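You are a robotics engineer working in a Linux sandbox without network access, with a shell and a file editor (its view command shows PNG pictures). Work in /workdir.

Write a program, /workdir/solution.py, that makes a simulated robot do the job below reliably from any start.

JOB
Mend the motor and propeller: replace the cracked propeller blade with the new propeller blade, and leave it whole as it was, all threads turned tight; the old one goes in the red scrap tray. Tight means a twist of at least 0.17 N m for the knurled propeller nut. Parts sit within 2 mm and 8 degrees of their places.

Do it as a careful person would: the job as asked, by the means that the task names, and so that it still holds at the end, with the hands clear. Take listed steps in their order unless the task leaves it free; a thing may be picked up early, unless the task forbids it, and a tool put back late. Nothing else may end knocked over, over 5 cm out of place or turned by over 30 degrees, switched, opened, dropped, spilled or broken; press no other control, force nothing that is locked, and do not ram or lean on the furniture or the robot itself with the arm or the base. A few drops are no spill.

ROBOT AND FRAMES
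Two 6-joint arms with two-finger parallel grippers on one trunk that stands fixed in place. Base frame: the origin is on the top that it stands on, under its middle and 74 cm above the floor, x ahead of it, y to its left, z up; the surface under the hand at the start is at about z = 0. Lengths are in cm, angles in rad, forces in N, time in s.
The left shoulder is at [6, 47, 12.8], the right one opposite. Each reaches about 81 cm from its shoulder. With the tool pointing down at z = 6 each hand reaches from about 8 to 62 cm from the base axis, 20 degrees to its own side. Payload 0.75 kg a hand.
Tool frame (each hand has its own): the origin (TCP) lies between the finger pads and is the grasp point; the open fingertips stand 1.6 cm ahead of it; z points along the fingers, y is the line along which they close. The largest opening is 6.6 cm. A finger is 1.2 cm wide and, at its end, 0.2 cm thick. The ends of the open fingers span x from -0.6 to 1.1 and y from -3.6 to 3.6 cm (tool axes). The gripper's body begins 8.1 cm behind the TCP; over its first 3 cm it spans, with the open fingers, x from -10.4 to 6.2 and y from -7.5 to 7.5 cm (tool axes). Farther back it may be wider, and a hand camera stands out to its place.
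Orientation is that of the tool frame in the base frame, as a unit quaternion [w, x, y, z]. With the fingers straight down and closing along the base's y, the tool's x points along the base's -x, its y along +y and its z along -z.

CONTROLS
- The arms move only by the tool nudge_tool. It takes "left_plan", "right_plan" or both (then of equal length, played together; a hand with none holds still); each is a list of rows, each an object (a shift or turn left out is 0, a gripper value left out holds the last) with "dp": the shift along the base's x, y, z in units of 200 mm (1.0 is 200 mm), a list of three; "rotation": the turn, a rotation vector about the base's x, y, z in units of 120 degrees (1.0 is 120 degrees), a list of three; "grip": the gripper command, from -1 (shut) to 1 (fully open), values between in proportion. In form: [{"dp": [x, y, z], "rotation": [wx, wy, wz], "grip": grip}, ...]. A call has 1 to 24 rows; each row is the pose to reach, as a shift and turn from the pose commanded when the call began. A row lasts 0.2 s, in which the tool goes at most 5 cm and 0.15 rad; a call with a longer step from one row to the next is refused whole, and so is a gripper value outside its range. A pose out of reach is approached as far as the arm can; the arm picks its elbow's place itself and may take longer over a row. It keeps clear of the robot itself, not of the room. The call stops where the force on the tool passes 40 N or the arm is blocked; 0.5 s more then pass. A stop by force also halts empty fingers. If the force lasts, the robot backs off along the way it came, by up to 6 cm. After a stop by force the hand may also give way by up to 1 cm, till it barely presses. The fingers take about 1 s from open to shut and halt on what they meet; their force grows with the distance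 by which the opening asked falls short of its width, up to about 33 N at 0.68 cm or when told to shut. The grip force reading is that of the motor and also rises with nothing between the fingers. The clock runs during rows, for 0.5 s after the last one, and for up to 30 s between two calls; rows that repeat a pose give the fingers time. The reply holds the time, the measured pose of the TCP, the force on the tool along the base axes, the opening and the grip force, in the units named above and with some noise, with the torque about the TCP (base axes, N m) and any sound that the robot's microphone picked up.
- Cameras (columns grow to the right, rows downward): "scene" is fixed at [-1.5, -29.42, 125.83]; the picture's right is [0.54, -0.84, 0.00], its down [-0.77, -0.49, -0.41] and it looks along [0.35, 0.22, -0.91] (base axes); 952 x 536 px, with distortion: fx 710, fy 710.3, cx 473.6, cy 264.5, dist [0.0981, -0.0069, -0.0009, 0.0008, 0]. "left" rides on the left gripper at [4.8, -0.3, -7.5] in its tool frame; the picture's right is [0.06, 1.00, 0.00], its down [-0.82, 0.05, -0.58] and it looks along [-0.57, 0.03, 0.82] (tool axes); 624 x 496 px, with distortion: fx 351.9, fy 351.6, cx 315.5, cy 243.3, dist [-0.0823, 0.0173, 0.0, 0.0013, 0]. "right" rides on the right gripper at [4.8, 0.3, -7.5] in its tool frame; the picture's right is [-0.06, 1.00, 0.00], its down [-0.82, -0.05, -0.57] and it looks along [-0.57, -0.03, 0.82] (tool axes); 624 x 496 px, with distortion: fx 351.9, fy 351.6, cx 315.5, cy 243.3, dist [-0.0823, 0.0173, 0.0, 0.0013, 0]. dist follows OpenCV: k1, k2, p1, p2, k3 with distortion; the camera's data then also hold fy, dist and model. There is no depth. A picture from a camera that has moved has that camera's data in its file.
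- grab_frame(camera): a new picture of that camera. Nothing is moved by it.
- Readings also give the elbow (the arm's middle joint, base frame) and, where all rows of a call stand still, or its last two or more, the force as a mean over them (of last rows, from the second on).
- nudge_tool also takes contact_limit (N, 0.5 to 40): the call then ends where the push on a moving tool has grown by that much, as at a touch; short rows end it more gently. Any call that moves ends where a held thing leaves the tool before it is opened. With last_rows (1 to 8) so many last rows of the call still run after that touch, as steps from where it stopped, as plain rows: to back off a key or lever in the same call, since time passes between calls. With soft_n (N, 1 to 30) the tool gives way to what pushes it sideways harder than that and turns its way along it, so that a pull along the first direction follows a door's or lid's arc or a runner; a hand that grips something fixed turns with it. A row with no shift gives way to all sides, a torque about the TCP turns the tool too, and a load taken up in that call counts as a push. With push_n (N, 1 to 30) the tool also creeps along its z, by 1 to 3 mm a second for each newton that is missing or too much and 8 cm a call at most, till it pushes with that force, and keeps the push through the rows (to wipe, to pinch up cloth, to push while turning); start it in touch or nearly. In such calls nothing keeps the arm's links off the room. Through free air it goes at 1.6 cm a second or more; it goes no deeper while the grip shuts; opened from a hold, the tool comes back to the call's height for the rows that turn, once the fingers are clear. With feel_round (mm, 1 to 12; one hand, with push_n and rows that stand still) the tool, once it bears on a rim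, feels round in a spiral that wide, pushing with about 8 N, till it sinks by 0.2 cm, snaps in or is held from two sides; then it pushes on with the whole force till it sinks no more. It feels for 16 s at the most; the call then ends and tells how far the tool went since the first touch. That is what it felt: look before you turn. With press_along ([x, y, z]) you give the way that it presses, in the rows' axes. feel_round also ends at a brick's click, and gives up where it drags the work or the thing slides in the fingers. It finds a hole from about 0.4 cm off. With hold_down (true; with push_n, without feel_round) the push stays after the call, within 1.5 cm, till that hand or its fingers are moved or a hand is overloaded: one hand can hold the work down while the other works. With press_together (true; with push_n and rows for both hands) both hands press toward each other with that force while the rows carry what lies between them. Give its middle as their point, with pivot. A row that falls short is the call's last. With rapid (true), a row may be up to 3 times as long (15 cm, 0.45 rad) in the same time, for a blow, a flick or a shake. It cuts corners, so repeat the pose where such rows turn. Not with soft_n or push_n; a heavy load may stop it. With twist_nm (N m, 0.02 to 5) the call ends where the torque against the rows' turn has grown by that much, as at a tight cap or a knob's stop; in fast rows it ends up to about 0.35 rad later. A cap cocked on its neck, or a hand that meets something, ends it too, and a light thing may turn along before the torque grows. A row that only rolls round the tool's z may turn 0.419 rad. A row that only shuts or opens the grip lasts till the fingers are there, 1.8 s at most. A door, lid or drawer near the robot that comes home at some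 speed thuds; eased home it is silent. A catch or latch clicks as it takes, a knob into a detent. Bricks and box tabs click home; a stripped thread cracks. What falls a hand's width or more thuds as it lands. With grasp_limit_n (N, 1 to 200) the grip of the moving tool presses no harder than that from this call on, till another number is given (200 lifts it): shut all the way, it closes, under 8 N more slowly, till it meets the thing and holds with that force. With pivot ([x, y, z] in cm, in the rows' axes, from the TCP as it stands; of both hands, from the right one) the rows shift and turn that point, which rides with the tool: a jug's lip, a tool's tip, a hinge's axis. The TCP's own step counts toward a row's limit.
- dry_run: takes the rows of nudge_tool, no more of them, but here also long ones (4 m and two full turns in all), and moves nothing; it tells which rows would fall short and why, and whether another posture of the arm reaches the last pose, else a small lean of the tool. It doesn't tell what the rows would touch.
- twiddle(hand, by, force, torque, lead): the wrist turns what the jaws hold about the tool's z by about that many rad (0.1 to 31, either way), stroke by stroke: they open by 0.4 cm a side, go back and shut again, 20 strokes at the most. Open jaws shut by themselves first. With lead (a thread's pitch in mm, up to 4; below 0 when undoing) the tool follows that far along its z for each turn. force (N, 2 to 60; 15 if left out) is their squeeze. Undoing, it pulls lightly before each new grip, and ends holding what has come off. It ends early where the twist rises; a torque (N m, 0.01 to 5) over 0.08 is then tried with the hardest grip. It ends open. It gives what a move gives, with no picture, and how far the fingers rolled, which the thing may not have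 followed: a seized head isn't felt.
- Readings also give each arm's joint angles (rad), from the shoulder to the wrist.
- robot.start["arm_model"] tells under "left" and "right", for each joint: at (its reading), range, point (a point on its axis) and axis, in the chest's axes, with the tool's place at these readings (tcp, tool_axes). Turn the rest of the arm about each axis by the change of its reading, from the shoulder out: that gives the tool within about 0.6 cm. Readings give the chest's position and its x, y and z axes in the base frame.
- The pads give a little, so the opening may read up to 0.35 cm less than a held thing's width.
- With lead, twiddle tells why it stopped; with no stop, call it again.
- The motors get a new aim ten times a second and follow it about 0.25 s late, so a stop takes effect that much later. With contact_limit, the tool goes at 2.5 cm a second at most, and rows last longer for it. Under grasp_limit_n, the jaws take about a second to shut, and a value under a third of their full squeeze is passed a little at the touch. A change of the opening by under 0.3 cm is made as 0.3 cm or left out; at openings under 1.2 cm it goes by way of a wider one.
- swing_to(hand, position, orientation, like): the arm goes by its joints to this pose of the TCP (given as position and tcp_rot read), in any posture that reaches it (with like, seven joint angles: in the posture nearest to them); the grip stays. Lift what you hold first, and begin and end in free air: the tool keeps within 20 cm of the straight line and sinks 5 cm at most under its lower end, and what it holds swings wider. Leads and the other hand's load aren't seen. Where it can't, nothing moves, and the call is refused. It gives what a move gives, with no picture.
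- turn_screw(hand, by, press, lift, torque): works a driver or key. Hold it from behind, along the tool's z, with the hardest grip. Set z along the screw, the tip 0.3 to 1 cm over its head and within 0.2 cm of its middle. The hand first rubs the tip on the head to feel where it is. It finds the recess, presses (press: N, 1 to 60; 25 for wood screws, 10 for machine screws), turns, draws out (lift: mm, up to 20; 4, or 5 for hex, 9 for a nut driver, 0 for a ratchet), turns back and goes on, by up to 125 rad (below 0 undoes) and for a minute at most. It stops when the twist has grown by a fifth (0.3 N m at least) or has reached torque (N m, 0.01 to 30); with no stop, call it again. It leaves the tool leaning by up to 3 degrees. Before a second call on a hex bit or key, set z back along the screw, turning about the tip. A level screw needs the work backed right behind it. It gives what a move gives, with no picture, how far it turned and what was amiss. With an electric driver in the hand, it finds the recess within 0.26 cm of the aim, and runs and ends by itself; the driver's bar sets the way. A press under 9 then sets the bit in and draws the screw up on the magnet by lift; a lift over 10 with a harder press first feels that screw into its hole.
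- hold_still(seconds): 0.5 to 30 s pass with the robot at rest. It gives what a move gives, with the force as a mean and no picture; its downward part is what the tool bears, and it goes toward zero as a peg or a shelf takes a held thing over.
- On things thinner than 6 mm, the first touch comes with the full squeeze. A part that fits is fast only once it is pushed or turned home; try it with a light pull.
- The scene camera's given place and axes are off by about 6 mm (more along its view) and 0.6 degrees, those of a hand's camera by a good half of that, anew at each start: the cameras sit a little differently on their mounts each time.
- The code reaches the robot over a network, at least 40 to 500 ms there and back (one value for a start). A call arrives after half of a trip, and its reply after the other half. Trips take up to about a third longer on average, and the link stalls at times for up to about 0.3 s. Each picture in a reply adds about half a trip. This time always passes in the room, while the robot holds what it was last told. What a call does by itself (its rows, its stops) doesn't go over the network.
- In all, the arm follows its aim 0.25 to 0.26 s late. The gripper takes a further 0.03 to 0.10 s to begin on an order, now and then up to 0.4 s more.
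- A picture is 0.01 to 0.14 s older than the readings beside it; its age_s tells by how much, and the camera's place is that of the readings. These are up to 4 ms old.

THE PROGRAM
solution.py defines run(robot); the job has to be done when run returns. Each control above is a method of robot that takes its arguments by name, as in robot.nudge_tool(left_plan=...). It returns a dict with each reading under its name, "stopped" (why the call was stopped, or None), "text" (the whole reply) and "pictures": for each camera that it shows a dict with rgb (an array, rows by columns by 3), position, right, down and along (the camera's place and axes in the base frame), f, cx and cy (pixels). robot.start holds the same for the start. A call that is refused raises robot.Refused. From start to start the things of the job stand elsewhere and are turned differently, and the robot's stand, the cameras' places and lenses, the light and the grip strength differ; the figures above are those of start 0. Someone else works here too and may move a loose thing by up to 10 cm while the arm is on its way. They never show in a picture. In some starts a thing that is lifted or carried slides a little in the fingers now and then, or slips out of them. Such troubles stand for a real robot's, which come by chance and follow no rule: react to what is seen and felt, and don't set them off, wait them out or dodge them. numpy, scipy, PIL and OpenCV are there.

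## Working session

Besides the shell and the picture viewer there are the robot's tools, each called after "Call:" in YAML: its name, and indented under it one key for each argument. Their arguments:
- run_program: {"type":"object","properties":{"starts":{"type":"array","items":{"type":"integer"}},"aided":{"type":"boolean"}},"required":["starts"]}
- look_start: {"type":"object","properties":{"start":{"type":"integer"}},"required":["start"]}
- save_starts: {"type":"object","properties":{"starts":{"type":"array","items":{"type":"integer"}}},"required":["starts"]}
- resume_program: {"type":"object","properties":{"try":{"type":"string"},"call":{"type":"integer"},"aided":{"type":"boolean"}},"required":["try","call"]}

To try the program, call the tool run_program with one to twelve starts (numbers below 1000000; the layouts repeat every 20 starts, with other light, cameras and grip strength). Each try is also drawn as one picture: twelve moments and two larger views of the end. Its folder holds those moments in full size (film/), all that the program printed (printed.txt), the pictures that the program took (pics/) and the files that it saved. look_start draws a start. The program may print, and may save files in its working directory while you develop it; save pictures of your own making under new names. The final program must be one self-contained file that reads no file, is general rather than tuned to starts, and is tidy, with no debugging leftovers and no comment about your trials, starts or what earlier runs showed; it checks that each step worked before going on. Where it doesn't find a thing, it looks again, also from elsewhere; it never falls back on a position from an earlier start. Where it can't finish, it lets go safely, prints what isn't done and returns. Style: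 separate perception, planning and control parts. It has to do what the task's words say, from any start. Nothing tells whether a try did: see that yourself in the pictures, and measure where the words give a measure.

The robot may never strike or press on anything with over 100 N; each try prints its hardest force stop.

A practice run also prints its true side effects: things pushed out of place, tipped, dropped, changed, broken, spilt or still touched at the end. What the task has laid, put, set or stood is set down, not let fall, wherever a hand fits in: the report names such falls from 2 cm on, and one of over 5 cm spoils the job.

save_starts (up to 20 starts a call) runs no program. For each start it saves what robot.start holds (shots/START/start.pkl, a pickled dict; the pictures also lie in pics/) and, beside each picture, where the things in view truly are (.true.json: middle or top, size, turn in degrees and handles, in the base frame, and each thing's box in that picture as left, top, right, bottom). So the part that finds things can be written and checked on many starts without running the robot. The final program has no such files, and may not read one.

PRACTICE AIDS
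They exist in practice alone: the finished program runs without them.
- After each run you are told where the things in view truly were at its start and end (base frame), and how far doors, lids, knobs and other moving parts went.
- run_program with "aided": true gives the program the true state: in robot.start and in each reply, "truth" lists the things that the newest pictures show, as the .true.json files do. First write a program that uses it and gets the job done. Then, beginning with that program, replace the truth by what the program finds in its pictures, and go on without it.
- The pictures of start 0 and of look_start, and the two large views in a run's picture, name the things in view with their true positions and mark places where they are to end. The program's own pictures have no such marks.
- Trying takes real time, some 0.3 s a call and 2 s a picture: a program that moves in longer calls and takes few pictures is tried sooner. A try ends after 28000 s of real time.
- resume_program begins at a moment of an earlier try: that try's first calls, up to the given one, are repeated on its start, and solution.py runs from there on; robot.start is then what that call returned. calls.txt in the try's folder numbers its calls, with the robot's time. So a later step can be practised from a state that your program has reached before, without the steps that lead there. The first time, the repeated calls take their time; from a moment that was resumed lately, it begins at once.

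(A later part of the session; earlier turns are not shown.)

View /workdir/tmp/m.png

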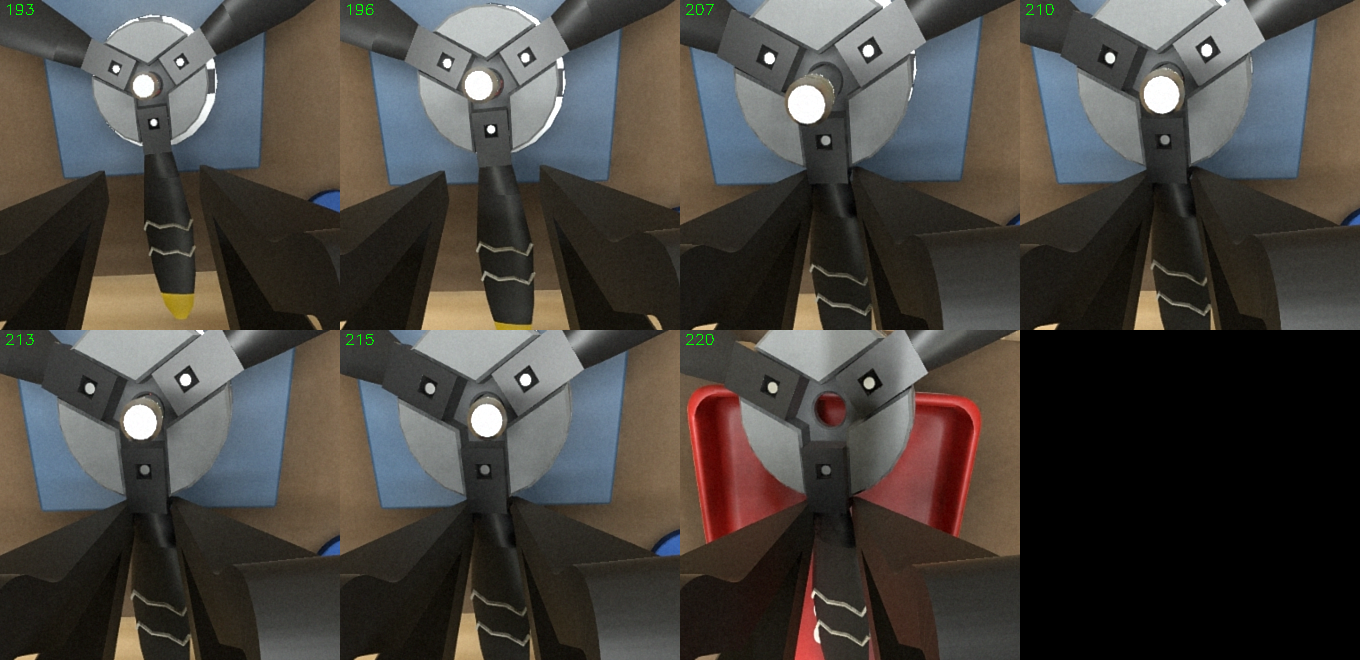

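```bash
cd /workdir && ls && wc -l src/*.py && cat mk.sh body.py && cat dev/harness.py
```

```text
an1.py
an10.py
an11.py
an12.py
an13.py
an14.py
an15.py
an16.py
an17.py
an18.py
an2.py
an3.py
an4.py
an5.py
an6.py
an7.py
an8.py
an9.py
body.py
dev
dev.py
dev1.py
dev2.py
dv.py
ex.py
fing.py
kin0.py
lib0.py
mk.sh
mont.py
pics
plot.py
runs
sh.py
shots
solution.py
src
src_old
start0
tmp
v.py
vis0.py
vis1.py
  103 src/a_base.py
   25 src/a_dims.py
  223 src/b1_pic.py
   97 src/b2_rig.py
  188 src/b3_things.py
  111 src/b4_plan.py
  251 src/c_arm.py
  406 src/e_job.py
 1404 total
#!/bin/bash
# mk.sh [run_dir checkpoint]
( cat src/[a-z]*.py dev/harness.py; if [ -n "$1" ]; then echo "STATE='$(base64 -w0 runs/$1*/cp_$2.pkl)'"; fi; cat body.py ) > solution.py && python3 -c "import solution"
def run(robot):
    drive(robot,99,lambda job,k: k in (9,11,17) and truth(job,'blade','hub'))
import pickle,base64,sys,traceback,time
np.set_printoptions(suppress=True,linewidth=220,precision=2)
def ypr(R): return Rotation.from_matrix(R).as_euler('ZYX',degrees=True).round(1)
class Proxy:
    def __init__(s,robot,n=0): s._r=robot; s.n=n; s.start=robot.start; s.Refused=robot.Refused; s.last=robot.start; s.truth=robot.start.get('truth'); s.t=0; s.pics=0
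    def __getattr__(s,k):
        f=getattr(s._r,k)
        def g(**kw):
            s.n+=1; r=f(**kw)
            if r.get('truth'): s.truth=r['truth']
            if 't' in r: s.last=r; s.t=r['t']
            if k=='grab_frame': s.pics+=1
            else:
                with open('calls.pkl','ab') as fl: pickle.dump((s.n,k,{a:b for a,b in kw.items() if not a.endswith('plan')},{a:b for a,b in r.items() if a not in('text','pictures','truth')}),fl)
            if r.get('stopped'): print('  STOP',s.n,r['stopped'])
            ex=[l for l in r['text'].split('\n') if not l.startswith(('left','right','chest','t:','truth','taken')) and l.strip()]
            if ex and not r.get('stopped'): print('  TEXT',s.n,'|'.join(ex)[:300])
            return r
        return g
    def __reduce__(s): return (type(None),())
VERBOSE=True
def NOTE(job,*a):
    if VERBOSE: print('  ',job.right.robot.n,*[np.round(x,2) if isinstance(x,(float,np.floating)) else x for x in a])
def show(h,tag=''):
    print(f'{tag} #{h.robot.n} t{h.robot.t:.0f} {h.side[0]} p',h.pose.p,'tilt',np.degrees(h.pose.R[:2,2]).round(1),'F',h.force,'M',h.moment,'w',h.width,h.squeeze)
def truth(job,*keys):
    T=job.right.robot.truth or []; ax=getattr(job,'true_axis',np.zeros(3)); o=''
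    for t in T:
        if 'centre' in t and any(k in t['name'] for k in keys): o+=f" | {t['name'].replace('propeller ','')[-12:]} {np.array(t['centre'])-ax} y{t.get('yaw'):.0f} t{t.get('tilt')}"
    print('   T',o)
_look=Hand.look
def _look2(h,*a,**k):
    q=h.q.copy(); p=h.pose.p; P=_look(h,*a,**k)
    d={k:v for k,v in P.__dict__.items() if k not in('rgb','clear','camera')}
    d.update(camera=tuple(P.camera),tool=tuple(h.pose),width=h.width,truth=h.robot.truth,n=h.robot.n,k=h.robot.pics,side=h.side,creep=h.chain.pose(h.q).p-h.chain.pose(q).p,jump=h.pose.p-p)
    with open('looks.pkl','ab') as f: pickle.dump(d,f)
    return P
Hand.look=_look2
_grip=Arm.grip
def _grip2(h,w,**k):
    _grip(h,w,**k)
    if w==0: print(f' g{h.width}',end='')
Arm.grip=_grip2
def _things(): return {t.name:t for t in globals().values() if isinstance(t,(Disc,Blade,Tray))}
def _pack(o):
    if isinstance(o,(Hand,Chain,Job,Layout)): return ('obj',type(o).__name__,{k:_pack(v) for k,v in o.__dict__.items() if k not in('robot','reply')})
    if isinstance(o,(Disc,Blade,Tray)): return ('part',o.name)
    if isinstance(o,Pose): return ('pose',tuple(o))
    if type(o) is dict: return ('dict',[(_pack(k),_pack(v)) for k,v in o.items()])
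    return ('raw',o)
def _unpack(d,robot):
    if d[0]=='raw': return d[1]
    if d[0]=='pose': return Pose(*d[1])
    if d[0]=='part': return _things()[d[1]]
    if d[0]=='dict': return {_unpack(k,robot):_unpack(v,robot) for k,v in d[1]}
    o=object.__new__(globals()[d[1]]); o.__dict__.update({k:_unpack(v,robot) for k,v in d[2].items()}); o.robot=robot; o.reply=robot.start; return o
def checkpoint(job,k):
    pickle.dump((job.right.robot.n,k,_pack(job)),open(f'cp_{k}.pkl','wb'))
def begin(robot):
    if 'STATE' in globals() and robot.start['t']>0:
        n,k,d=pickle.loads(base64.b64decode(STATE)); return _unpack(d,Proxy(robot,n)),k
    job=Job(Proxy(robot))
    for t in robot.start.get('truth') or []:
        if t['name']=='motor stand': job.true_axis=np.r_[t['centre'][:2],0]
    return job,0
def drive(robot,stop=99,after=None):
    job,first=begin(robot); r=job.right.robot
    for k,(name,step) in enumerate(job.steps()):
        if k<first or k>=stop: continue
        checkpoint(job,k); print(f'\n[{k}] {name} #{r.n} t{r.t:.0f} p{r.pics}')
        try: step()
        except Exception as e:
            print('FAILED',r.n,repr(e),'|'.join(f'{f.name}:{f.lineno}' for f in traceback.extract_tb(e.__traceback__))); return job
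        if after: after(job,k)
    checkpoint(job,min(stop,len(job.steps()))); print(f'END #{r.n} t{r.t:.0f} p{r.pics}')
    return job
```

```bash
cd /workdir && cat src/e_job.py
```

```text
# ---------------------------------------------------------------------------
# Control: finding, fetching and setting down things on the board
# ---------------------------------------------------------------------------
NOTHING = np.zeros((0, 3))


class Bench:
    """Both hands at the board."""

    def __init__(self, robot):
        self.left, self.right = Hand(robot, 'left'), Hand(robot, 'right')
        self.layout = Layout()

    def travel(self, hand, goal, load=NOTHING, width=None):
        """Takes the hand to a pose, over all that stands in the way; load is what it carries, in the tool frame."""
        goal = hand.within_reach(goal)
        if np.linalg.norm((goal.p - hand.pose.p)[:2]) > 1.5 or np.linalg.norm(turn_of(goal.R @ hand.pose.R.T)) > 15 * DEG:
            start, end = self.layout.route(hand, goal, load)
            if start.p[2] > hand.pose.p[2] + 0.3:
                hand.move(start)
            hand.swing(end, width=width)
            if end.p[2] < goal.p[2] + 0.3:
                return
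        hand.move(goal, width=width)

    def withdraw(self, hand):
        """Takes a hand out of the other one's way."""
        if hand is self.left:
            self.travel(hand, Pose(np.array([0.0, 26, 21]), tool_facing(-90 * DEG)), width=OPEN)
        else:
            self.travel(hand, Pose(np.array([-8.0, -22, 21]), tool_facing(30 * DEG)), width=OPEN)

    def see(self, hand, thing, guess, half):
        """A lying thing's pose within ±half of `guess` from where the hand is, or None."""
        picture = hand.look()
        for corners in rig_bodies(self.layout.slot, self.layout.motor_top):
            picture.hide(corners)
        score, pose = spot(picture, thing, guess, half)
        if pose is not None and not floor_at(pose.p):
            score, pose = spot(picture, thing, pose.p, 3, foot=0.0)
        if score < thing.least:
            return None
        pose = locate(picture, thing.outline, pose, 0.4, 3 * DEG * (len(thing.yaws) > 1))
        pose = fit_pose(picture, thing.outline, pose, thing.leeway)[0]
        self.layout.places[thing] = level(pose.p, pose.yaw)
        return self.layout.places[thing]

    def search(self, hand, thing, guess, views=10):
        """Looks over the board for a thing, first round `guess`."""
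        self.layout.places.pop(thing, None)
        for station in islice(self.layout.stations(hand, guess), views):
            self.travel(hand, station, width=OPEN)
            if self.see(hand, thing, station.p + 8 * heading(station.yaw + np.pi), 20) is not None:
                return True
        return False

    def find(self, hand, thing, guess):
        if not self.search(hand, thing, guess):
            raise Unfinished(f'the {thing.name} is nowhere to be seen')
        return self.layout.places[thing]

    def pick(self, hand, thing, grasp):
        """Lifts a thing off the board; grasp(pose) is the tool's pose on it. Returns its pose in the tool frame."""
        for _ in range(6):
            known = self.layout.places[thing]
            self.travel(hand, grasp(known).shifted((thing.height + 2.0) * UP), width=thing.opening)
            pose = self.see(hand, thing, known.p, 3)
            if pose is None:
                self.find(hand, thing, known.p)
                continue
            if np.linalg.norm(pose.p - known.p) > 0.8 or abs(wrapped(pose.yaw - known.yaw)) > 8 * DEG:
                continue
            tool = grasp(pose)
            hand.settle(tool.shifted((thing.height + 0.3) * UP), across=0.2, upright=0.4)
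            pose = self.see(hand, thing, pose.p, 1)
            if pose is None:
                continue
            tool = grasp(pose)
            hand.settle(tool, across=0.12, upright=0.1)
            held = hand.pose.inverse() @ pose
            hand.grip(0)
            if abs(hand.width - thing.width) < (0.15 if thing is not SPINNER else 0.6):
                del self.layout.places[thing]
                hand.move(hand.pose.shifted(2.5 * UP), step=1.5)
                return Pose(held.p * [1, 0, 1], held.R)
            hand.grip(thing.opening)
        raise Unfinished(f'the fingers cannot get hold of the {thing.name}')

    def set_down(self, hand, thing, held, tool):
        """Carries a held thing to where the tool has this pose, lowers it till it rests and lets go."""
        self.travel(hand, tool.shifted(2.5 * UP), held.carry(thing.body))
        hand.look()
        hand.settle(tool.shifted(0.8 * UP), across=0.3, upright=0.3)
        hand.ease(tool.p - 1.0 * UP, 0.6, 0.011)
        pose = hand.pose @ held
        self.layout.places[thing] = level(pose.p, pose.yaw)
        hand.grip(thing.opening)
        hand.move(hand.pose.shifted((thing.height + 2.0) * UP), learn=False)


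# ---------------------------------------------------------------------------
# The job
# ---------------------------------------------------------------------------
class Job(Bench):
    def __init__(self, robot):
        super().__init__(robot)
        self.shaft = SHAFT_TOP * UP
        self.hub = None

    def steps(self):
        return [('find the motor', self.get_bearings),
                ('find the cracked blade and the tray', self.survey),
                ('hold the bell', self.hold_bell),
                ('take off the spinner', lambda: self.take_off(SPINNER)),
                ('take off the nut', self.unscrew),
                ('let go of the bell', self.release_bell),
                ('take off the washer', lambda: self.take_off(WASHER)),
                ('take off the back plate', lambda: self.take_off(BACK_PLATE)),
                ('take off the hub plate', lambda: self.take_off(HUB_PLATE)),
                ('scrap the cracked blade', self.scrap_blade),
                ('bring the new blade within reach', self.bring_blade),
                ('fit the new blade', self.fit_blade),
                ('put on the hub plate', lambda: self.put_on(HUB_PLATE)),
                ('put on the back plate', lambda: self.put_on(BACK_PLATE)),
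                ('put on the washer', lambda: self.put_on(WASHER)),
                ('hold the bell', self.hold_bell),
                ('screw on the nut', self.screw_on),
                ('put on the spinner', self.press_spinner),
                ('let go of the bell', self.release_bell),
                ('take the hands away', lambda: self.withdraw(self.right))]

    def get_bearings(self):
        for hand in (self.left, self.right):
            hand.anchor()
            picture = hand.snap()
            hand.mount = find_mount(picture, hand.side, hand.width)
            picture.camera = hand.pose @ hand.mount
            hand.errors[6:8] = find_rig(picture, [35, 0], 35)[:2]
            hand.look(fresh_rig_outline, (50, 35, 20, 12, 6, 3, 3))

    def survey(self):
        hand = self.right
        tray = self.see(hand, TRAY, np.array([5.0, -10, 0]), 22)
        self.withdraw(self.left)
        for yaw in np.array([60, 0, 120]) * DEG:
            self.travel(hand, pinching(20.5 * UP - 3 * heading(yaw), tool_facing(yaw)))
            slot = find_cracked(hand.look(fresh_rig_outline, (25, 12, 6, 3, 3)))
            if slot is not None:
                break
        else:
            raise Unfinished('no blade looks cracked')
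        self.layout.slot = slot
        if tray is None:
            self.find(hand, TRAY, np.array([8.0, -12, 0]))

    def facing(self, part):
        """The hand's yaw and dip for a part: upright for those that are turned or pressed."""
        return (60 * DEG, 90 * DEG) if part in (SPINNER, NUT) else (self.layout.slot, 100 * DEG)

    def by_bell(self, out, z, dip):
        """A pose of the left hand that points at the motor through the nearest gap between the blades."""
        gaps = self.layout.slot + np.array([60, 180, 300]) * DEG
        side = min(gaps, key=lambda gap: abs(wrapped(gap - bearing(self.left.shoulder))))
        return Pose(out * heading(side) + z * UP, tool_facing(side - np.pi, dip * DEG))

    def hold_bell(self):
        hand = self.left
        self.withdraw(self.right)
        hand.swing(self.by_bell(10, 20, 80))
        hand.look(reaches=(25, 12, 6, 3, 3))
        hand.swing(self.by_bell(8, 16, 55), width=5.8)
        hand.look(bell_outline, (20, 12, 6, 3, 3))
        hand.swing(self.by_bell(7.5, 8.5, 14))
        hand.look(bell_outline)
        hand.settle(self.by_bell(4.2, 6.6, 12), across=0.2, upright=0.2)
        hand.look(bell_outline)
        hand.settle(self.by_bell(1.15, 6.55, 12), across=0.1, upright=0.15)
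        hand.grip(0)
        if abs(hand.width - 4.1) > 0.25:
            raise Unfinished('the left hand has no hold on the bell')

    def release_bell(self):
        hand = self.left
        hand.grip(5.8)
        hand.move(self.by_bell(4, 6.6, 12))
        hand.move(self.by_bell(8, 7.5, 12))
        hand.swing(self.by_bell(10, 16, 55))
        hand.swing(self.by_bell(12, 20, 80))
        self.withdraw(hand)

    def find_shaft(self, picture):
        shaft = locate(picture, shaft_outline, level(self.shaft), 0.35)
        shaft, agreeing = fit_pose(picture, shaft_outline, shaft, (0.2, 0.2, 0.01, 0.1, 0.1, 0.01))
        if agreeing[0] > 0.5:
            self.shaft = at_height(shaft.p, self.shaft[2])
        return agreeing[0] > 0.5

    def find_on_motor(self, part, picture):
        """A part's pose on the motor, or None."""
        pose = level(at_height(self.shaft, part.seat))
        if covered(picture, part, pose) < 0.5:
            return None
        return fit_pose(picture, part.outline, locate(picture, part.outline, pose, 0.2), (0.15, 0.15, 0.1, 0.5, 0.5, 0.01))[0]

    def take_off(self, part):
        hand, (yaw, dip) = self.right, self.facing(part)
        above = level(at_height(self.shaft, self.layout.motor_top + 1.0))
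        self.travel(hand, part.grasp(above, yaw, dip), width=part.opening)
        pose = level(self.find_on_motor(part, hand.look()).p)
        hand.settle(part.grasp(pose, yaw, dip))
        hand.grip(0)
        if abs(hand.width - part.width) > 0.15:
            raise Unfinished(f'the fingers cannot get hold of the {part.name}')
        self.park(part, hand.pose.inverse() @ pose)

    def park(self, part, held):
        hand, (yaw, dip) = self.right, self.facing(part)
        hand.move(hand.pose.shifted((SHAFT_TOP + 1.5 - (hand.pose @ held).p[2]) * UP), step=0.6)
        self.layout.motor_top = SHAFT_TOP + 0.1
        self.set_down(hand, part, held, part.grasp(self.layout.parking(hand, part, yaw, dip), yaw, dip))

    def over_nut(self, foot):
        """The right hand's pose on the nut, rolled as far as it goes clockwise."""
        return Pose(at_height(self.shaft, foot + NUT.bite + PINCH[2]), tool_facing(60 * DEG - STROKE / 2))

    def unscrew(self):
        hand, (yaw, dip) = self.right, self.facing(NUT)
        self.travel(hand, NUT.grasp(level(at_height(self.shaft, 14.5)), yaw, dip), width=3.8)
        nut = self.find_on_motor(NUT, hand.look())
        self.shaft, foot = at_height(nut.p, SHAFT_TOP), nut.p[2]
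        hand.settle(self.over_nut(14.0)._replace(R=tool_facing(yaw)), across=0.2, upright=0.3)
        hand.roll(STROKE / 2)
        for stroke in range(14):
            hand.settle(self.over_nut(foot), across=0.12, upright=0.18)
            hand.grip(0)
            hand.roll(-STROKE)
            foot += THREAD_PITCH * STROKE / (2 * np.pi)
            if stroke >= 5:
                aim, height = hand.aim, hand.pose.p[2]
                hand.play([aim.shifted(0.5 * UP), aim.shifted(1.2 * UP)])
                if hand.pose.p[2] - height > 0.8:
                    return self.park(NUT, Pose(np.array([0, 0, PINCH[2] + NUT.bite]), tool_facing(0).T))
                hand.play([aim])
            hand.grip(3.8)
            hand.roll(STROKE)
        raise Unfinished('the nut does not come off')

    def find_hub(self, picture, leeway=(0.2, 0.2, 0.03, 0.1, 0.1, 5)):
        guess = self.hub or level(HUB_TOP * UP, self.layout.slot)
        hub, agreeing = fit_pose(picture, hub_outline, locate(picture, hub_outline, guess, 0.3, 10 * DEG), leeway)
        self.hub, self.layout.slot = level(at_height(hub.p, HUB_TOP), hub.yaw), hub.yaw
        return hub

    def scrap_blade(self):
        hand = self.right
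        seat = lambda: self.hub @ level([PIN, 0, 0.05])
        self.hub = level(at_height(self.shaft, HUB_TOP), self.layout.slot)
        self.travel(hand, Blade.grasp(seat(), 1.49, -4.2, 100 * DEG), width=OLD_BLADE.opening)
        self.find_hub(hand.look())
        hand.settle(Blade.grasp(seat(), 1.49, -1.2, 100 * DEG), across=0.2, upright=0.3)
        self.find_hub(hand.look())
        hand.settle(Blade.grasp(seat(), 1.49, 0.8, 100 * DEG), across=0.06)
        hand.grip(0)
        pinch, R = hand.pinch, tool_facing(self.hub.yaw, 96 * DEG)
        for rise in (0.1, 0.5, 0.9, 1.3):
            hand.settle(pinching(pinch + rise * UP, R), step=0.2, tries=3)
            hub = fit_pose(hand.look(), hub_outline, self.hub, (0.1, 0.1, 0.3, 2, 2, 4), (8, 5, 3, 2))[0]
            NOTE(self, 'lift', hub.p, ypr(hub.R))
        held = pinching(pinch, R).inverse() @ seat()
        hand.move(hand.pose.shifted(4.5 * UP))
        self.set_down(hand, OLD_BLADE, held, self.layout.scrapping(hand, held))

    @staticmethod
    def left_grasp(pose):
        return Blade.grasp(pose, 0.33, 0.52, 92 * DEG)

    @staticmethod
    def right_grasp(pose):
        return Blade.grasp(pose, 0.6, 0.42, 103 * DEG)

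    def bring_blade(self):
        hand = self.left
        self.withdraw(self.right)
        self.find(hand, NEW_BLADE, np.array([4.0, 18, 0]))
        held = self.pick(hand, NEW_BLADE, self.left_grasp)
        pose = self.layout.hand_over(hand, self.left_grasp, self.right, self.right_grasp)
        self.set_down(hand, NEW_BLADE, held, self.left_grasp(pose))
        self.withdraw(hand)

    def fit_blade(self):
        hand = self.right
        held = self.pick(hand, NEW_BLADE, self.right_grasp)
        aim = lambda out, up: self.hub @ level([PIN + out, 0, up]) @ held.inverse()
        self.travel(hand, aim(2.5, 4.5), held.carry(NEW_BLADE.body))
        self.find_hub(hand.look())
        for _ in range(5):
            hand.settle(aim(1.3, 1.6), across=0.2, upright=0.3)
            picture = hand.look()
            self.find_hub(picture)
            blade = locate(picture, Blade.root_outline, hand.pose @ held, 0.3)
            held = hand.pose.inverse() @ fit_pose(picture, NEW_BLADE.outline, blade, (0.2, 0.2, 0.05, 1, 3, 2))[0]
            hand.settle(aim(0, 1.4), across=0.12, upright=0.2)
            if hand.ease(aim(0, 0.52).p, 0.08, 0.011):
                break
            hand.ease(aim(0, 1.4).p, 0.3, 0.03, down=False)
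        else:
            raise Unfinished('the new blade does not go onto its pin')
        hand.grip(1.6)
        hand.move(hand.pose.shifted(1.5 * UP), learn=False)
        hand.grip(0)
        over_pin = lambda up: pinching(self.hub.carry([PIN, 0, up]), tool_facing(self.hub.yaw, 102 * DEG))
        hand.settle(over_pin(1.1), across=0.12, upright=0.2)
        hand.ease(over_pin(-0.05).p, 0.12, 0.013)
        hand.move(hand.pose.shifted(4 * UP), learn=False)

    def fetch(self, part):
        hand, (yaw, dip) = self.right, self.facing(part)
        return self.pick(hand, part, lambda pose: part.grasp(pose, self.layout.grasp_for(hand, part, pose, yaw, dip), dip))

    def thread(self, part, yaw):
        """Fetches a part and brings its bore onto the shaft's end; returns its pose in the tool frame."""
        hand, held = self.right, self.fetch(part)
        aim = lambda ahead, foot: self.holding(held, at_height(self.shaft + ahead * heading(yaw), foot), yaw)
        self.travel(hand, aim(part.radius + 0.7, 14.7), held.carry(part.body))
        for _ in range(5):
            hand.settle(aim(part.radius + 0.7, 13.8), across=0.25, upright=0.3)
            picture = hand.look()
            ok = self.find_shaft(picture)
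            pose = locate(picture, part.outline, hand.pose @ held, 0.3)
            pose, agreeing = fit_pose(picture, part.outline, pose, (0.2, 0.2, 0.05, 1, 1, 0.01))
            NOTE(self, 'held', held.p, (hand.pose.inverse() @ pose).p, ypr(pose.R), agreeing, 'shaft', ok, self.shaft)
            held = hand.pose.inverse() @ pose
            hand.settle(aim(0, 13.7), across=0.12, upright=0.2)
            hand.ease(aim(0, 12.5).p, 0.08, 0.011)
            NOTE(self, 'foot', (hand.pose @ held).p - self.shaft, hand.force)
            if (hand.pose @ held).p[2] < (13.0 if part is NUT else 12.7):
                return held
            hand.ease(aim(0, 13.7).p, 0.3, 0.03, down=False)
        raise Unfinished(f'the {part.name} does not go onto the shaft')

    @staticmethod
    def holding(held, foot, yaw):
        """The tool's pose, facing this way, that holds a turned part upright with its foot at this point."""
        tool = held.inverse()
        return level(foot, yaw - bearing(-tool.R[:, 0])) @ tool

    def put_on(self, part):
        hand = self.right
        held = self.thread(part, self.layout.slot)
        hand.ease(at_height(hand.pose.p, hand.pose.p[2] - (hand.pose @ held).p[2] + part.seat - 0.4), 0.15, 0.011)
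        NOTE(self, 'seat', (hand.pose @ held).p, hand.force)
        hand.grip(part.opening)
        hand.move(hand.pose.shifted((15 - hand.pinch[2]) * UP), learn=False)
        NOTE(self, 'on', self.find_on_motor(part, hand.look()))

    def screw_on(self):
        hand, start = self.right, 60 * DEG + STROKE / 2
        held = self.thread(NUT, start)
        foot, turned = (hand.pose @ held).p[2], 0
        for _ in range(14):
            first = hand.q[5]
            tight = not hand.roll(STROKE, twist_nm=0.1) and self.tighten(first + STROKE)
            stroke = hand.q[5] - first
            turned += stroke
            NOTE(self, 'stroke', turned, hand.pose.p, hand.moment[2])
            if tight:
                break
            hand.grip(3.8)
            hand.roll(-stroke)
            nut = level(at_height(self.shaft, max(foot + 0.1 - THREAD_PITCH * turned / (2 * np.pi), NUT.seat)))
            hand.settle(NUT.grasp(nut, start), across=0.12, upright=0.18)
            hand.grip(0)
        else:
            raise Unfinished('the nut does not get tight')
        hand.look(); truth(self, 'nut', 'bell')
        hand.grip(3.8)
        hand.move(hand.pose.shifted(3 * UP), learn=False)

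    def tighten(self, end):
        """Turns the held nut on in small steps, up to this angle of the wrist; returns whether it is tight."""
        hand = self.right
        for _ in range(12):
            if hand.q[5] > end:
                break
            hand.roll(0.1)
            NOTE(self, 'twist', hand.q[5], hand.moment[2])
            if hand.moment[2] > 0.31:
                return True
        return False

    def press_spinner(self):
        hand, held = self.right, self.fetch(SPINNER)
        aim = lambda foot: self.holding(held, at_height(self.shaft, foot), 60 * DEG)
        self.travel(hand, aim(15), held.carry(SPINNER.body))
        hand.look()
        hand.settle(aim(12.2), across=0.12, upright=0.2)
        for press in (0.011, 0.02, 0.03, 0.04, 0.05):
            hand.ease(aim(10.4).p, 0.1 if press < 0.015 else 0.4, press)
            NOTE(self, 'foot', press, (hand.pose @ held).p, hand.force); hand.look(); truth(self, 'spinner')
        self.layout.motor_top = SPINNER.seat + SPINNER.height
        hand.ease(hand.pose.p + 0.05 * UP, 0.5, -0.005, down=False)
        hand.grip(OPEN)
        hand.move(hand.pose.shifted(6.5 * UP), learn=False)
        self.left.look(bell_outline)
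```

```bash
cd /workdir && cat src/a_base.py src/a_dims.py src/c_arm.py
```

```text
"""Replaces the cracked blade of a model propeller.

The right hand takes the propeller apart and builds it up again; the left hand
holds the motor bell against pulling and twisting and fetches the new blade.
All places are found with the hand cameras and are given in the rig frame: its
origin lies on the table under the motor's axis, its axes run along the board.
Lengths are in cm, angles in rad, forces in N.
"""
from collections import namedtuple
from itertools import islice

import cv2
import numpy as np
from scipy.spatial.transform import Rotation

# ---------------------------------------------------------------------------
# Geometry
# ---------------------------------------------------------------------------
DEG = np.pi / 180
UP = np.array([0.0, 0.0, 1.0])


def turn(vector):
    return Rotation.from_rotvec(vector).as_matrix()


def turn_of(matrix):
    return Rotation.from_matrix(matrix).as_rotvec()


def yawed(angle):
    return turn([0, 0, angle])


def heading(angle):
    return np.array([np.cos(angle), np.sin(angle), 0.0])


def bearing(vector):
    return np.arctan2(vector[1], vector[0])


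def wrapped(angle):
    return (angle + np.pi) % (2 * np.pi) - np.pi


def unit(vector):
    return vector / (np.linalg.norm(vector, axis=-1, keepdims=True) + 1e-12)


def at_height(place, z):
    return np.array([place[0], place[1], z])


def ramp(value, zero, one):
    """0 at `zero`, 1 at `one`, level beyond."""
    return np.clip((value - zero) / (one - zero), 0, 1)


def tool_facing(yaw, dip=90 * DEG):
    """Tool axes with the fingers pointing `dip` below the bearing `yaw`."""
    return yawed(yaw) @ turn([0, dip - np.pi / 2, 0]) @ np.diag([-1.0, 1.0, -1.0])


class Pose(namedtuple('Pose', 'p R')):
    """A place and axes."""

    def __matmul__(self, other):
        return Pose(self.p + self.R @ other.p, self.R @ other.R)

    def inverse(self):
        return Pose(-self.R.T @ self.p, self.R.T)

    def shifted(self, shift):
        return Pose(self.p + shift, self.R)

    def carry(self, points):
        return self.p + np.asarray(points) @ self.R.T

    @property
    def yaw(self):
        return bearing(self.R[:, 0])


def level(place, yaw=0.0):
    return Pose(np.array(place, float), yawed(yaw))


def between(start, end, length, angle):
    """Poses that lead straight from start to end in steps no longer than this length and angle."""
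    shift, spin = end.p - start.p, turn_of(end.R @ start.R.T)
    count = int(max(np.linalg.norm(shift) / length, np.linalg.norm(spin) / angle)) + 1
    return [Pose(start.p + shift * k / count, turn(spin * k / count) @ start.R) for k in range(1, count + 1)]


class Unfinished(Exception):
    """A step of the job could not be done."""


class Slipped(Exception):
    """A thing has left the fingers."""


# ---------------------------------------------------------------------------
# Dimensions
# ---------------------------------------------------------------------------
FINGER = np.array([[-1.574, 0.403, -2.5], [-0.101, -0.017, 1.472], [0.875, 0.032, 1.602], [1.551, 1.775, -2.0]])
PINCH = np.array([0.33, 0.0, 1.55])     # the middle between the fingertips, in the tool frame
OPEN = 6.6
BOARD = (-13.0, 21.0, 28.0)             # near edge, far edge, half width
BOARD_TOP = 1.2
HUB_TOP = 9.8
SHAFT_TOP = 13.0
PIN = 1.36                              # a blade pin's distance from the axis
THREAD_PITCH = 0.15
STROKE = 5.2                            # how far the wrist turns the nut at a time


def pinching(point, R):
    """The tool's pose with the middle between the fingertips at `point`."""
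    return Pose(point - R @ PINCH, R)


def floor_at(place):
    """The height of the board, or of the table beside it."""
    return BOARD_TOP * float(BOARD[0] < place[0] < BOARD[1] and abs(place[1]) < BOARD[2])


# ---------------------------------------------------------------------------
# Control: arms and hands
# ---------------------------------------------------------------------------
class Chain:
    """Kinematics of one arm in the base frame."""
    JOINTS = [0, 1, 3, 4, 5, 6]

    def __init__(self, start, side):
        model, chest = start['arm_model'][side], np.array(start['chest position'])
        self.home = np.array(model['at'])[self.JOINTS]
        self.range = np.array(model['range'])[self.JOINTS]
        self.points = np.array(model['point'])[self.JOINTS] + chest
        self.axes = unit(np.array(model['axis'])[self.JOINTS])
        self.tcp = np.array(model['tcp']) + chest
        self.tool = Rotation.from_matrix(np.array(model['tool_axes']).T).as_matrix()
        self.roll_sign = np.sign(self.axes[5] @ self.tool[:, 2])

    def forward(self, q):
        """The tool's pose and the Jacobian."""
        axes, points, R, t = [], [], np.eye(3), np.zeros(3)
        for axis, point, own in zip(self.axes, self.points, turn(self.axes * (q - self.home)[:, None])):
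            axes.append(R @ axis)
            points.append(R @ point + t)
            t, R = t + R @ (point - own @ point), R @ own
        p = R @ self.tcp + t
        return Pose(p, R @ self.tool), np.vstack([np.cross(axes, p - np.array(points)).T, np.transpose(axes)])

    def pose(self, q):
        return self.forward(q)[0]

    def solve(self, pose, q, shoulder_fixed=False):
        """Joint angles near q for a pose; with a fixed shoulder the place counts before the axes."""
        q, weight = np.array(q, float), np.repeat([1.0, 1.0 if shoulder_fixed else 20.0], 3)
        for _ in range(40):
            now, J = self.forward(q)
            J = J * weight[:, None]
            if shoulder_fixed:
                J[:, 1] = 0
            error = np.r_[pose.p - now.p, turn_of(pose.R @ now.R.T)] * weight
            step = np.linalg.solve(J.T @ J + 0.02 * np.eye(6), J.T @ error)
            q += step * min(1.0, 0.25 / (np.abs(step).max() + 1e-12))
            if np.abs(step).max() < 2e-5:
                break
        return q


class Arm:
    """One arm, moved in the rig frame with its joints' friction and offsets made good."""
    DEAD_BAND = np.array([0.002, 0.02, 0.0, 0.002, 0.0, 0.002])

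    def __init__(self, robot, side):
        self.robot, self.side = robot, side
        self.chain = Chain(robot.start, side)
        self.errors = np.zeros(9)       # joint offsets, then the rig's x, y and yaw in the base frame
        self.trim = np.zeros(6)         # how far each joint's command has to lead
        self.way = np.zeros(6)          # the way each joint was last sent
        self.take(robot.start)
        self.aim, self.goal = self.chain.pose(self.q), self.q.copy()

    def take(self, reply):
        read = lambda name: reply[f'{self.side}_{name}']
        w, x, y, z = read('tcp_rot')
        self.q = self.chain.solve(Pose(np.array(read('position')), Rotation.from_quat([x, y, z, w]).as_matrix()),
                                  np.array(read('joint angles'))[Chain.JOINTS])
        self.width, self.squeeze = read('gripper_width'), read('grasp_force')
        self.force, self.moment = np.array(read('ft_force')), np.array(read('moment'))
        self.reply = reply

    def pose_at(self, q, errors=None):
        errors = self.errors if errors is None else errors
        return level(at_height(errors[6:8], 0), errors[8]).inverse() @ self.chain.pose(q + errors[:6])

    def joints_for(self, pose, near, shoulder_fixed=False):
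        rig, offsets = level(at_height(self.errors[6:8], 0), self.errors[8]), self.errors[:6]
        return self.chain.solve(rig @ pose, near + offsets, shoulder_fixed) - offsets

    @property
    def pose(self):
        return self.pose_at(self.q)

    @property
    def pinch(self):
        return self.pose.carry(PINCH)

    @property
    def shoulder(self):
        return yawed(-self.errors[8]) @ (self.chain.points[0] - at_height(self.errors[6:8], 0))

    def posture_for(self, pose):
        """Joint angles for a pose with the fingers roughly down, starting from the arm's first posture."""
        near = self.chain.home.copy()
        near[0] = bearing(pose.p - self.shoulder) * np.sign(self.chain.axes[0, 2])
        near[5] = wrapped(near[5] + self.chain.roll_sign * turn_of(self.pose_at(near).R.T @ pose.R)[2])
        q = self.joints_for(pose, near)
        return np.r_[q[:5], wrapped(q[5])]

    def reaches(self, pose, margin=0.05):
        q = self.posture_for(pose)
        inside = np.all((q > self.chain.range[:, 0] + margin) & (q < self.chain.range[:, 1] - margin))
        return inside and np.linalg.norm(self.pose_at(q).p - pose.p) < 0.05

    def within_reach(self, pose):
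        """The pose, or the same leaning outward about the fingertips just as far as it takes to reach it."""
        pinch = pose.carry(PINCH)
        hinge = unit(np.cross(pinch - self.shoulder, UP))
        leaning = [pinching(pinch, turn(hinge * lean) @ pose.R) for lean in np.arange(0, 41, 2) * DEG]
        return next(filter(self.reaches, leaning), pose)

    def lead(self, q):
        """Command minus joint angles at rest: sag, dead band and trim."""
        reach = np.linalg.norm((self.chain.pose(q).p - self.chain.points[0])[:2])
        return self.trim + self.way * self.DEAD_BAND + np.array([0, -0.00047, -0.0001, 0, 0, 0]) * reach

    def anchor(self):
        """Gives the arm an absolute command, from which the later shifts are counted."""
        self.way[:] = 0
        self.aim = self.chain.pose(self.q + self.lead(self.q))
        x, y, z, w = Rotation.from_matrix(self.aim.R).as_quat()
        self.take(self.robot.swing_to(hand=self.side, position=self.aim.p.tolist(), orientation=[w, x, y, z]))
        self.goal = self.q.copy()

    def play(self, poses, width=None, **options):
        """Sends commanded poses, given in the base frame, as rows; returns False if the robot stopped on the way."""
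        for first in range(0, len(poses), 24):
            part = poses[first:first + 24]
            rows = [{'dp': ((p - self.aim.p) / 20).tolist(),
                     'rotation': (turn_of(R @ self.aim.R.T) / (120 * DEG)).tolist()} for p, R in part]
            if width is not None:
                for row in rows:
                    row['grip'] = float(np.clip(width / 3.3 - 1, -1, 1))
            self.take(self.robot.nudge_tool(**{f'{self.side}_plan': rows}, **options))
            self.aim = part[-1]
            if self.reply['stopped']:
                self.anchor_after_stop()
                return False
        return True

    def anchor_after_stop(self):
        self.way[:] = 0
        self.aim, self.goal = self.chain.pose(self.q + self.lead(self.q)), self.q.copy()
        if 'left the tool' in self.reply['stopped']:
            raise Slipped

    def follow(self, path, shoulder_fixed=False, learn=True, rest=0, **options):
        """Leads the joints through a list of angles."""
        poses, last, previous = [], self.q, self.aim
        for q in path:
            moving = np.abs(q - last) > 0.001
            self.way = np.where(moving, np.sign(q - last), self.way)
            last = np.where(moving, q, last)
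            if shoulder_fixed:
                self.way[1] = 0
            pose = self.chain.pose(q + self.lead(q))
            poses += between(previous, pose, 4.8, 0.145)
            previous = pose
        self.goal = path[-1]
        done = self.play(poses + poses[-1:] * rest, **options)
        if done and learn:
            self.trim = np.clip(self.trim + 0.35 * np.clip(self.goal - self.q, -0.02, 0.02), -0.04, 0.04)
        return done

    def move(self, pose, step=3.0, **options):
        """A straight move; a short one leaves the shoulder where it sticks if the tool stays true enough."""
        lean = turn_of(self.pose_at(self.joints_for(pose, self.q, True)).R @ pose.R.T)
        fixed = np.linalg.norm(pose.p - self.pose.p) < 4 and np.linalg.norm(lean) < 0.8 * DEG
        path = [self.q]
        for stage in between(self.pose, pose, step, 0.12):
            path.append(self.joints_for(stage, path[-1], fixed))
        return self.follow(path[1:], fixed, **options)

    def swing(self, pose, **options):
        """A move by the joints, which is safe where the wrist passes through straight or has far to roll."""
        goal = self.joints_for(pose, self.q) if pose.R[2, 2] > -0.7 else self.posture_for(pose)
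        goal[5] = wrapped(goal[5])
        count = int(np.abs(goal - self.q).max() / 0.1) + 1
        return self.follow([self.q + (goal - self.q) * k / count for k in range(1, count + 1)], **options)

    def settle(self, pose, across=0.1, upright=0.1, tries=10, **options):
        """Moves to a pose and corrects until the readings agree with it."""
        for left in range(tries, -1, -1):
            error = pose.p - self.pose.p
            if (np.linalg.norm(error[:2]) < across and abs(error[2]) < upright
                    and np.linalg.norm(turn_of(pose.R @ self.pose.R.T)) < 1.5 * DEG):
                return True
            if not left or not self.move(pose, rest=1, **{'step': 1.5, **options}):
                return False

    def ease(self, p, across, press, down=True, calls=30):
        """Lowers or raises the TCP to p with the shoulder alone, while the wrist keeps it in line with p.

        Gives up, and returns False, when the shoulder's command is `press` past the point where it should move.
        """
        command, sense = self.chain.solve(self.aim, self.q), 1 if down else -1
        for _ in range(calls):
            error = yawed(self.errors[8]) @ (p - self.pose.p)
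            slope = self.chain.forward(self.q + self.errors[:6])[1]
            sag = self.lead(self.q)[1] - self.trim[1] - self.way[1] * self.DEAD_BAND[1]
            slack = 0.017 + sense * (sag - (command - self.q)[1])
            if sense * error[2] > 0 or slack < -press:
                break
            command[3:5] += np.clip(0.3 * np.linalg.solve(slope[:2, 3:5], error[:2]), -0.005, 0.005)
            if np.linalg.norm(error[:2]) < across:
                command[1] += sense * max(slack, 0.005)
            if not self.play([self.chain.pose(command)] * 2):
                break
        self.goal = self.q.copy()
        return sense * (p[2] - self.pose.p[2]) > 0

    def roll(self, angle, **options):
        """Turns the last joint alone."""
        count = int(abs(angle) / 0.4) + 1
        poses = [self.aim @ level(np.zeros(3), angle * k / count) for k in range(1, count + 1)]
        self.goal = self.goal + np.r_[np.zeros(5), self.chain.roll_sign * angle]
        half = count // 2 if abs(angle) > 3 else 0
        return (not half or self.play(poses[:half], **options)) and self.play(poses[half:], **options)

    def grip(self, width, **options):
        self.play([self.aim], width, **options)


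class Hand(Arm):
    """An arm that learns from its camera where it truly is."""
    DRIFT = np.diag(np.r_[[0.004] * 6, 0.03, 0.03, 0.001] ** 2)

    def __init__(self, robot, side):
        super().__init__(robot, side)
        self.mount = given_mount(side)
        self.spread = np.diag(np.r_[[0.04] * 6, 1.5, 1.5, 0.06] ** 2)
        read, shown = self.aim, Picture(robot.start['pictures'][side]).camera @ self.mount.inverse()
        self.bias = Pose(read.p - shown.p, read.R @ shown.R.T)

    def snap(self):
        """A new picture, placed in the rig frame; its camera data also tell how far the arm has crept."""
        picture = Picture(self.robot.grab_frame(camera=self.side)['pictures'][self.side])
        shown = picture.camera @ given_mount(self.side).inverse()
        self.q = self.chain.solve(Pose(shown.p + self.bias.p, self.bias.R @ shown.R), self.q)
        picture.camera = self.pose @ self.mount
        return picture

    def look(self, outline=rig_outline, reaches=(12, 6, 3, 3)):
        """A new picture with the fingers hidden; the rig's edges in it correct the hand's pose."""
        picture, root = self.snap(), np.linalg.cholesky(self.spread + self.DRIFT)
        for corners in finger_bodies(self.width):
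            picture.hide(self.pose.carry(corners))
        camera = lambda x: self.pose_at(self.q, self.errors + root @ x) @ self.mount
        x, spread, picture.agreeing = fit_outline(picture, outline, camera, 9, reaches)
        picture.camera = camera(x)
        self.errors, self.spread = self.errors + root @ x, root @ spread @ root.T
        return picture
```

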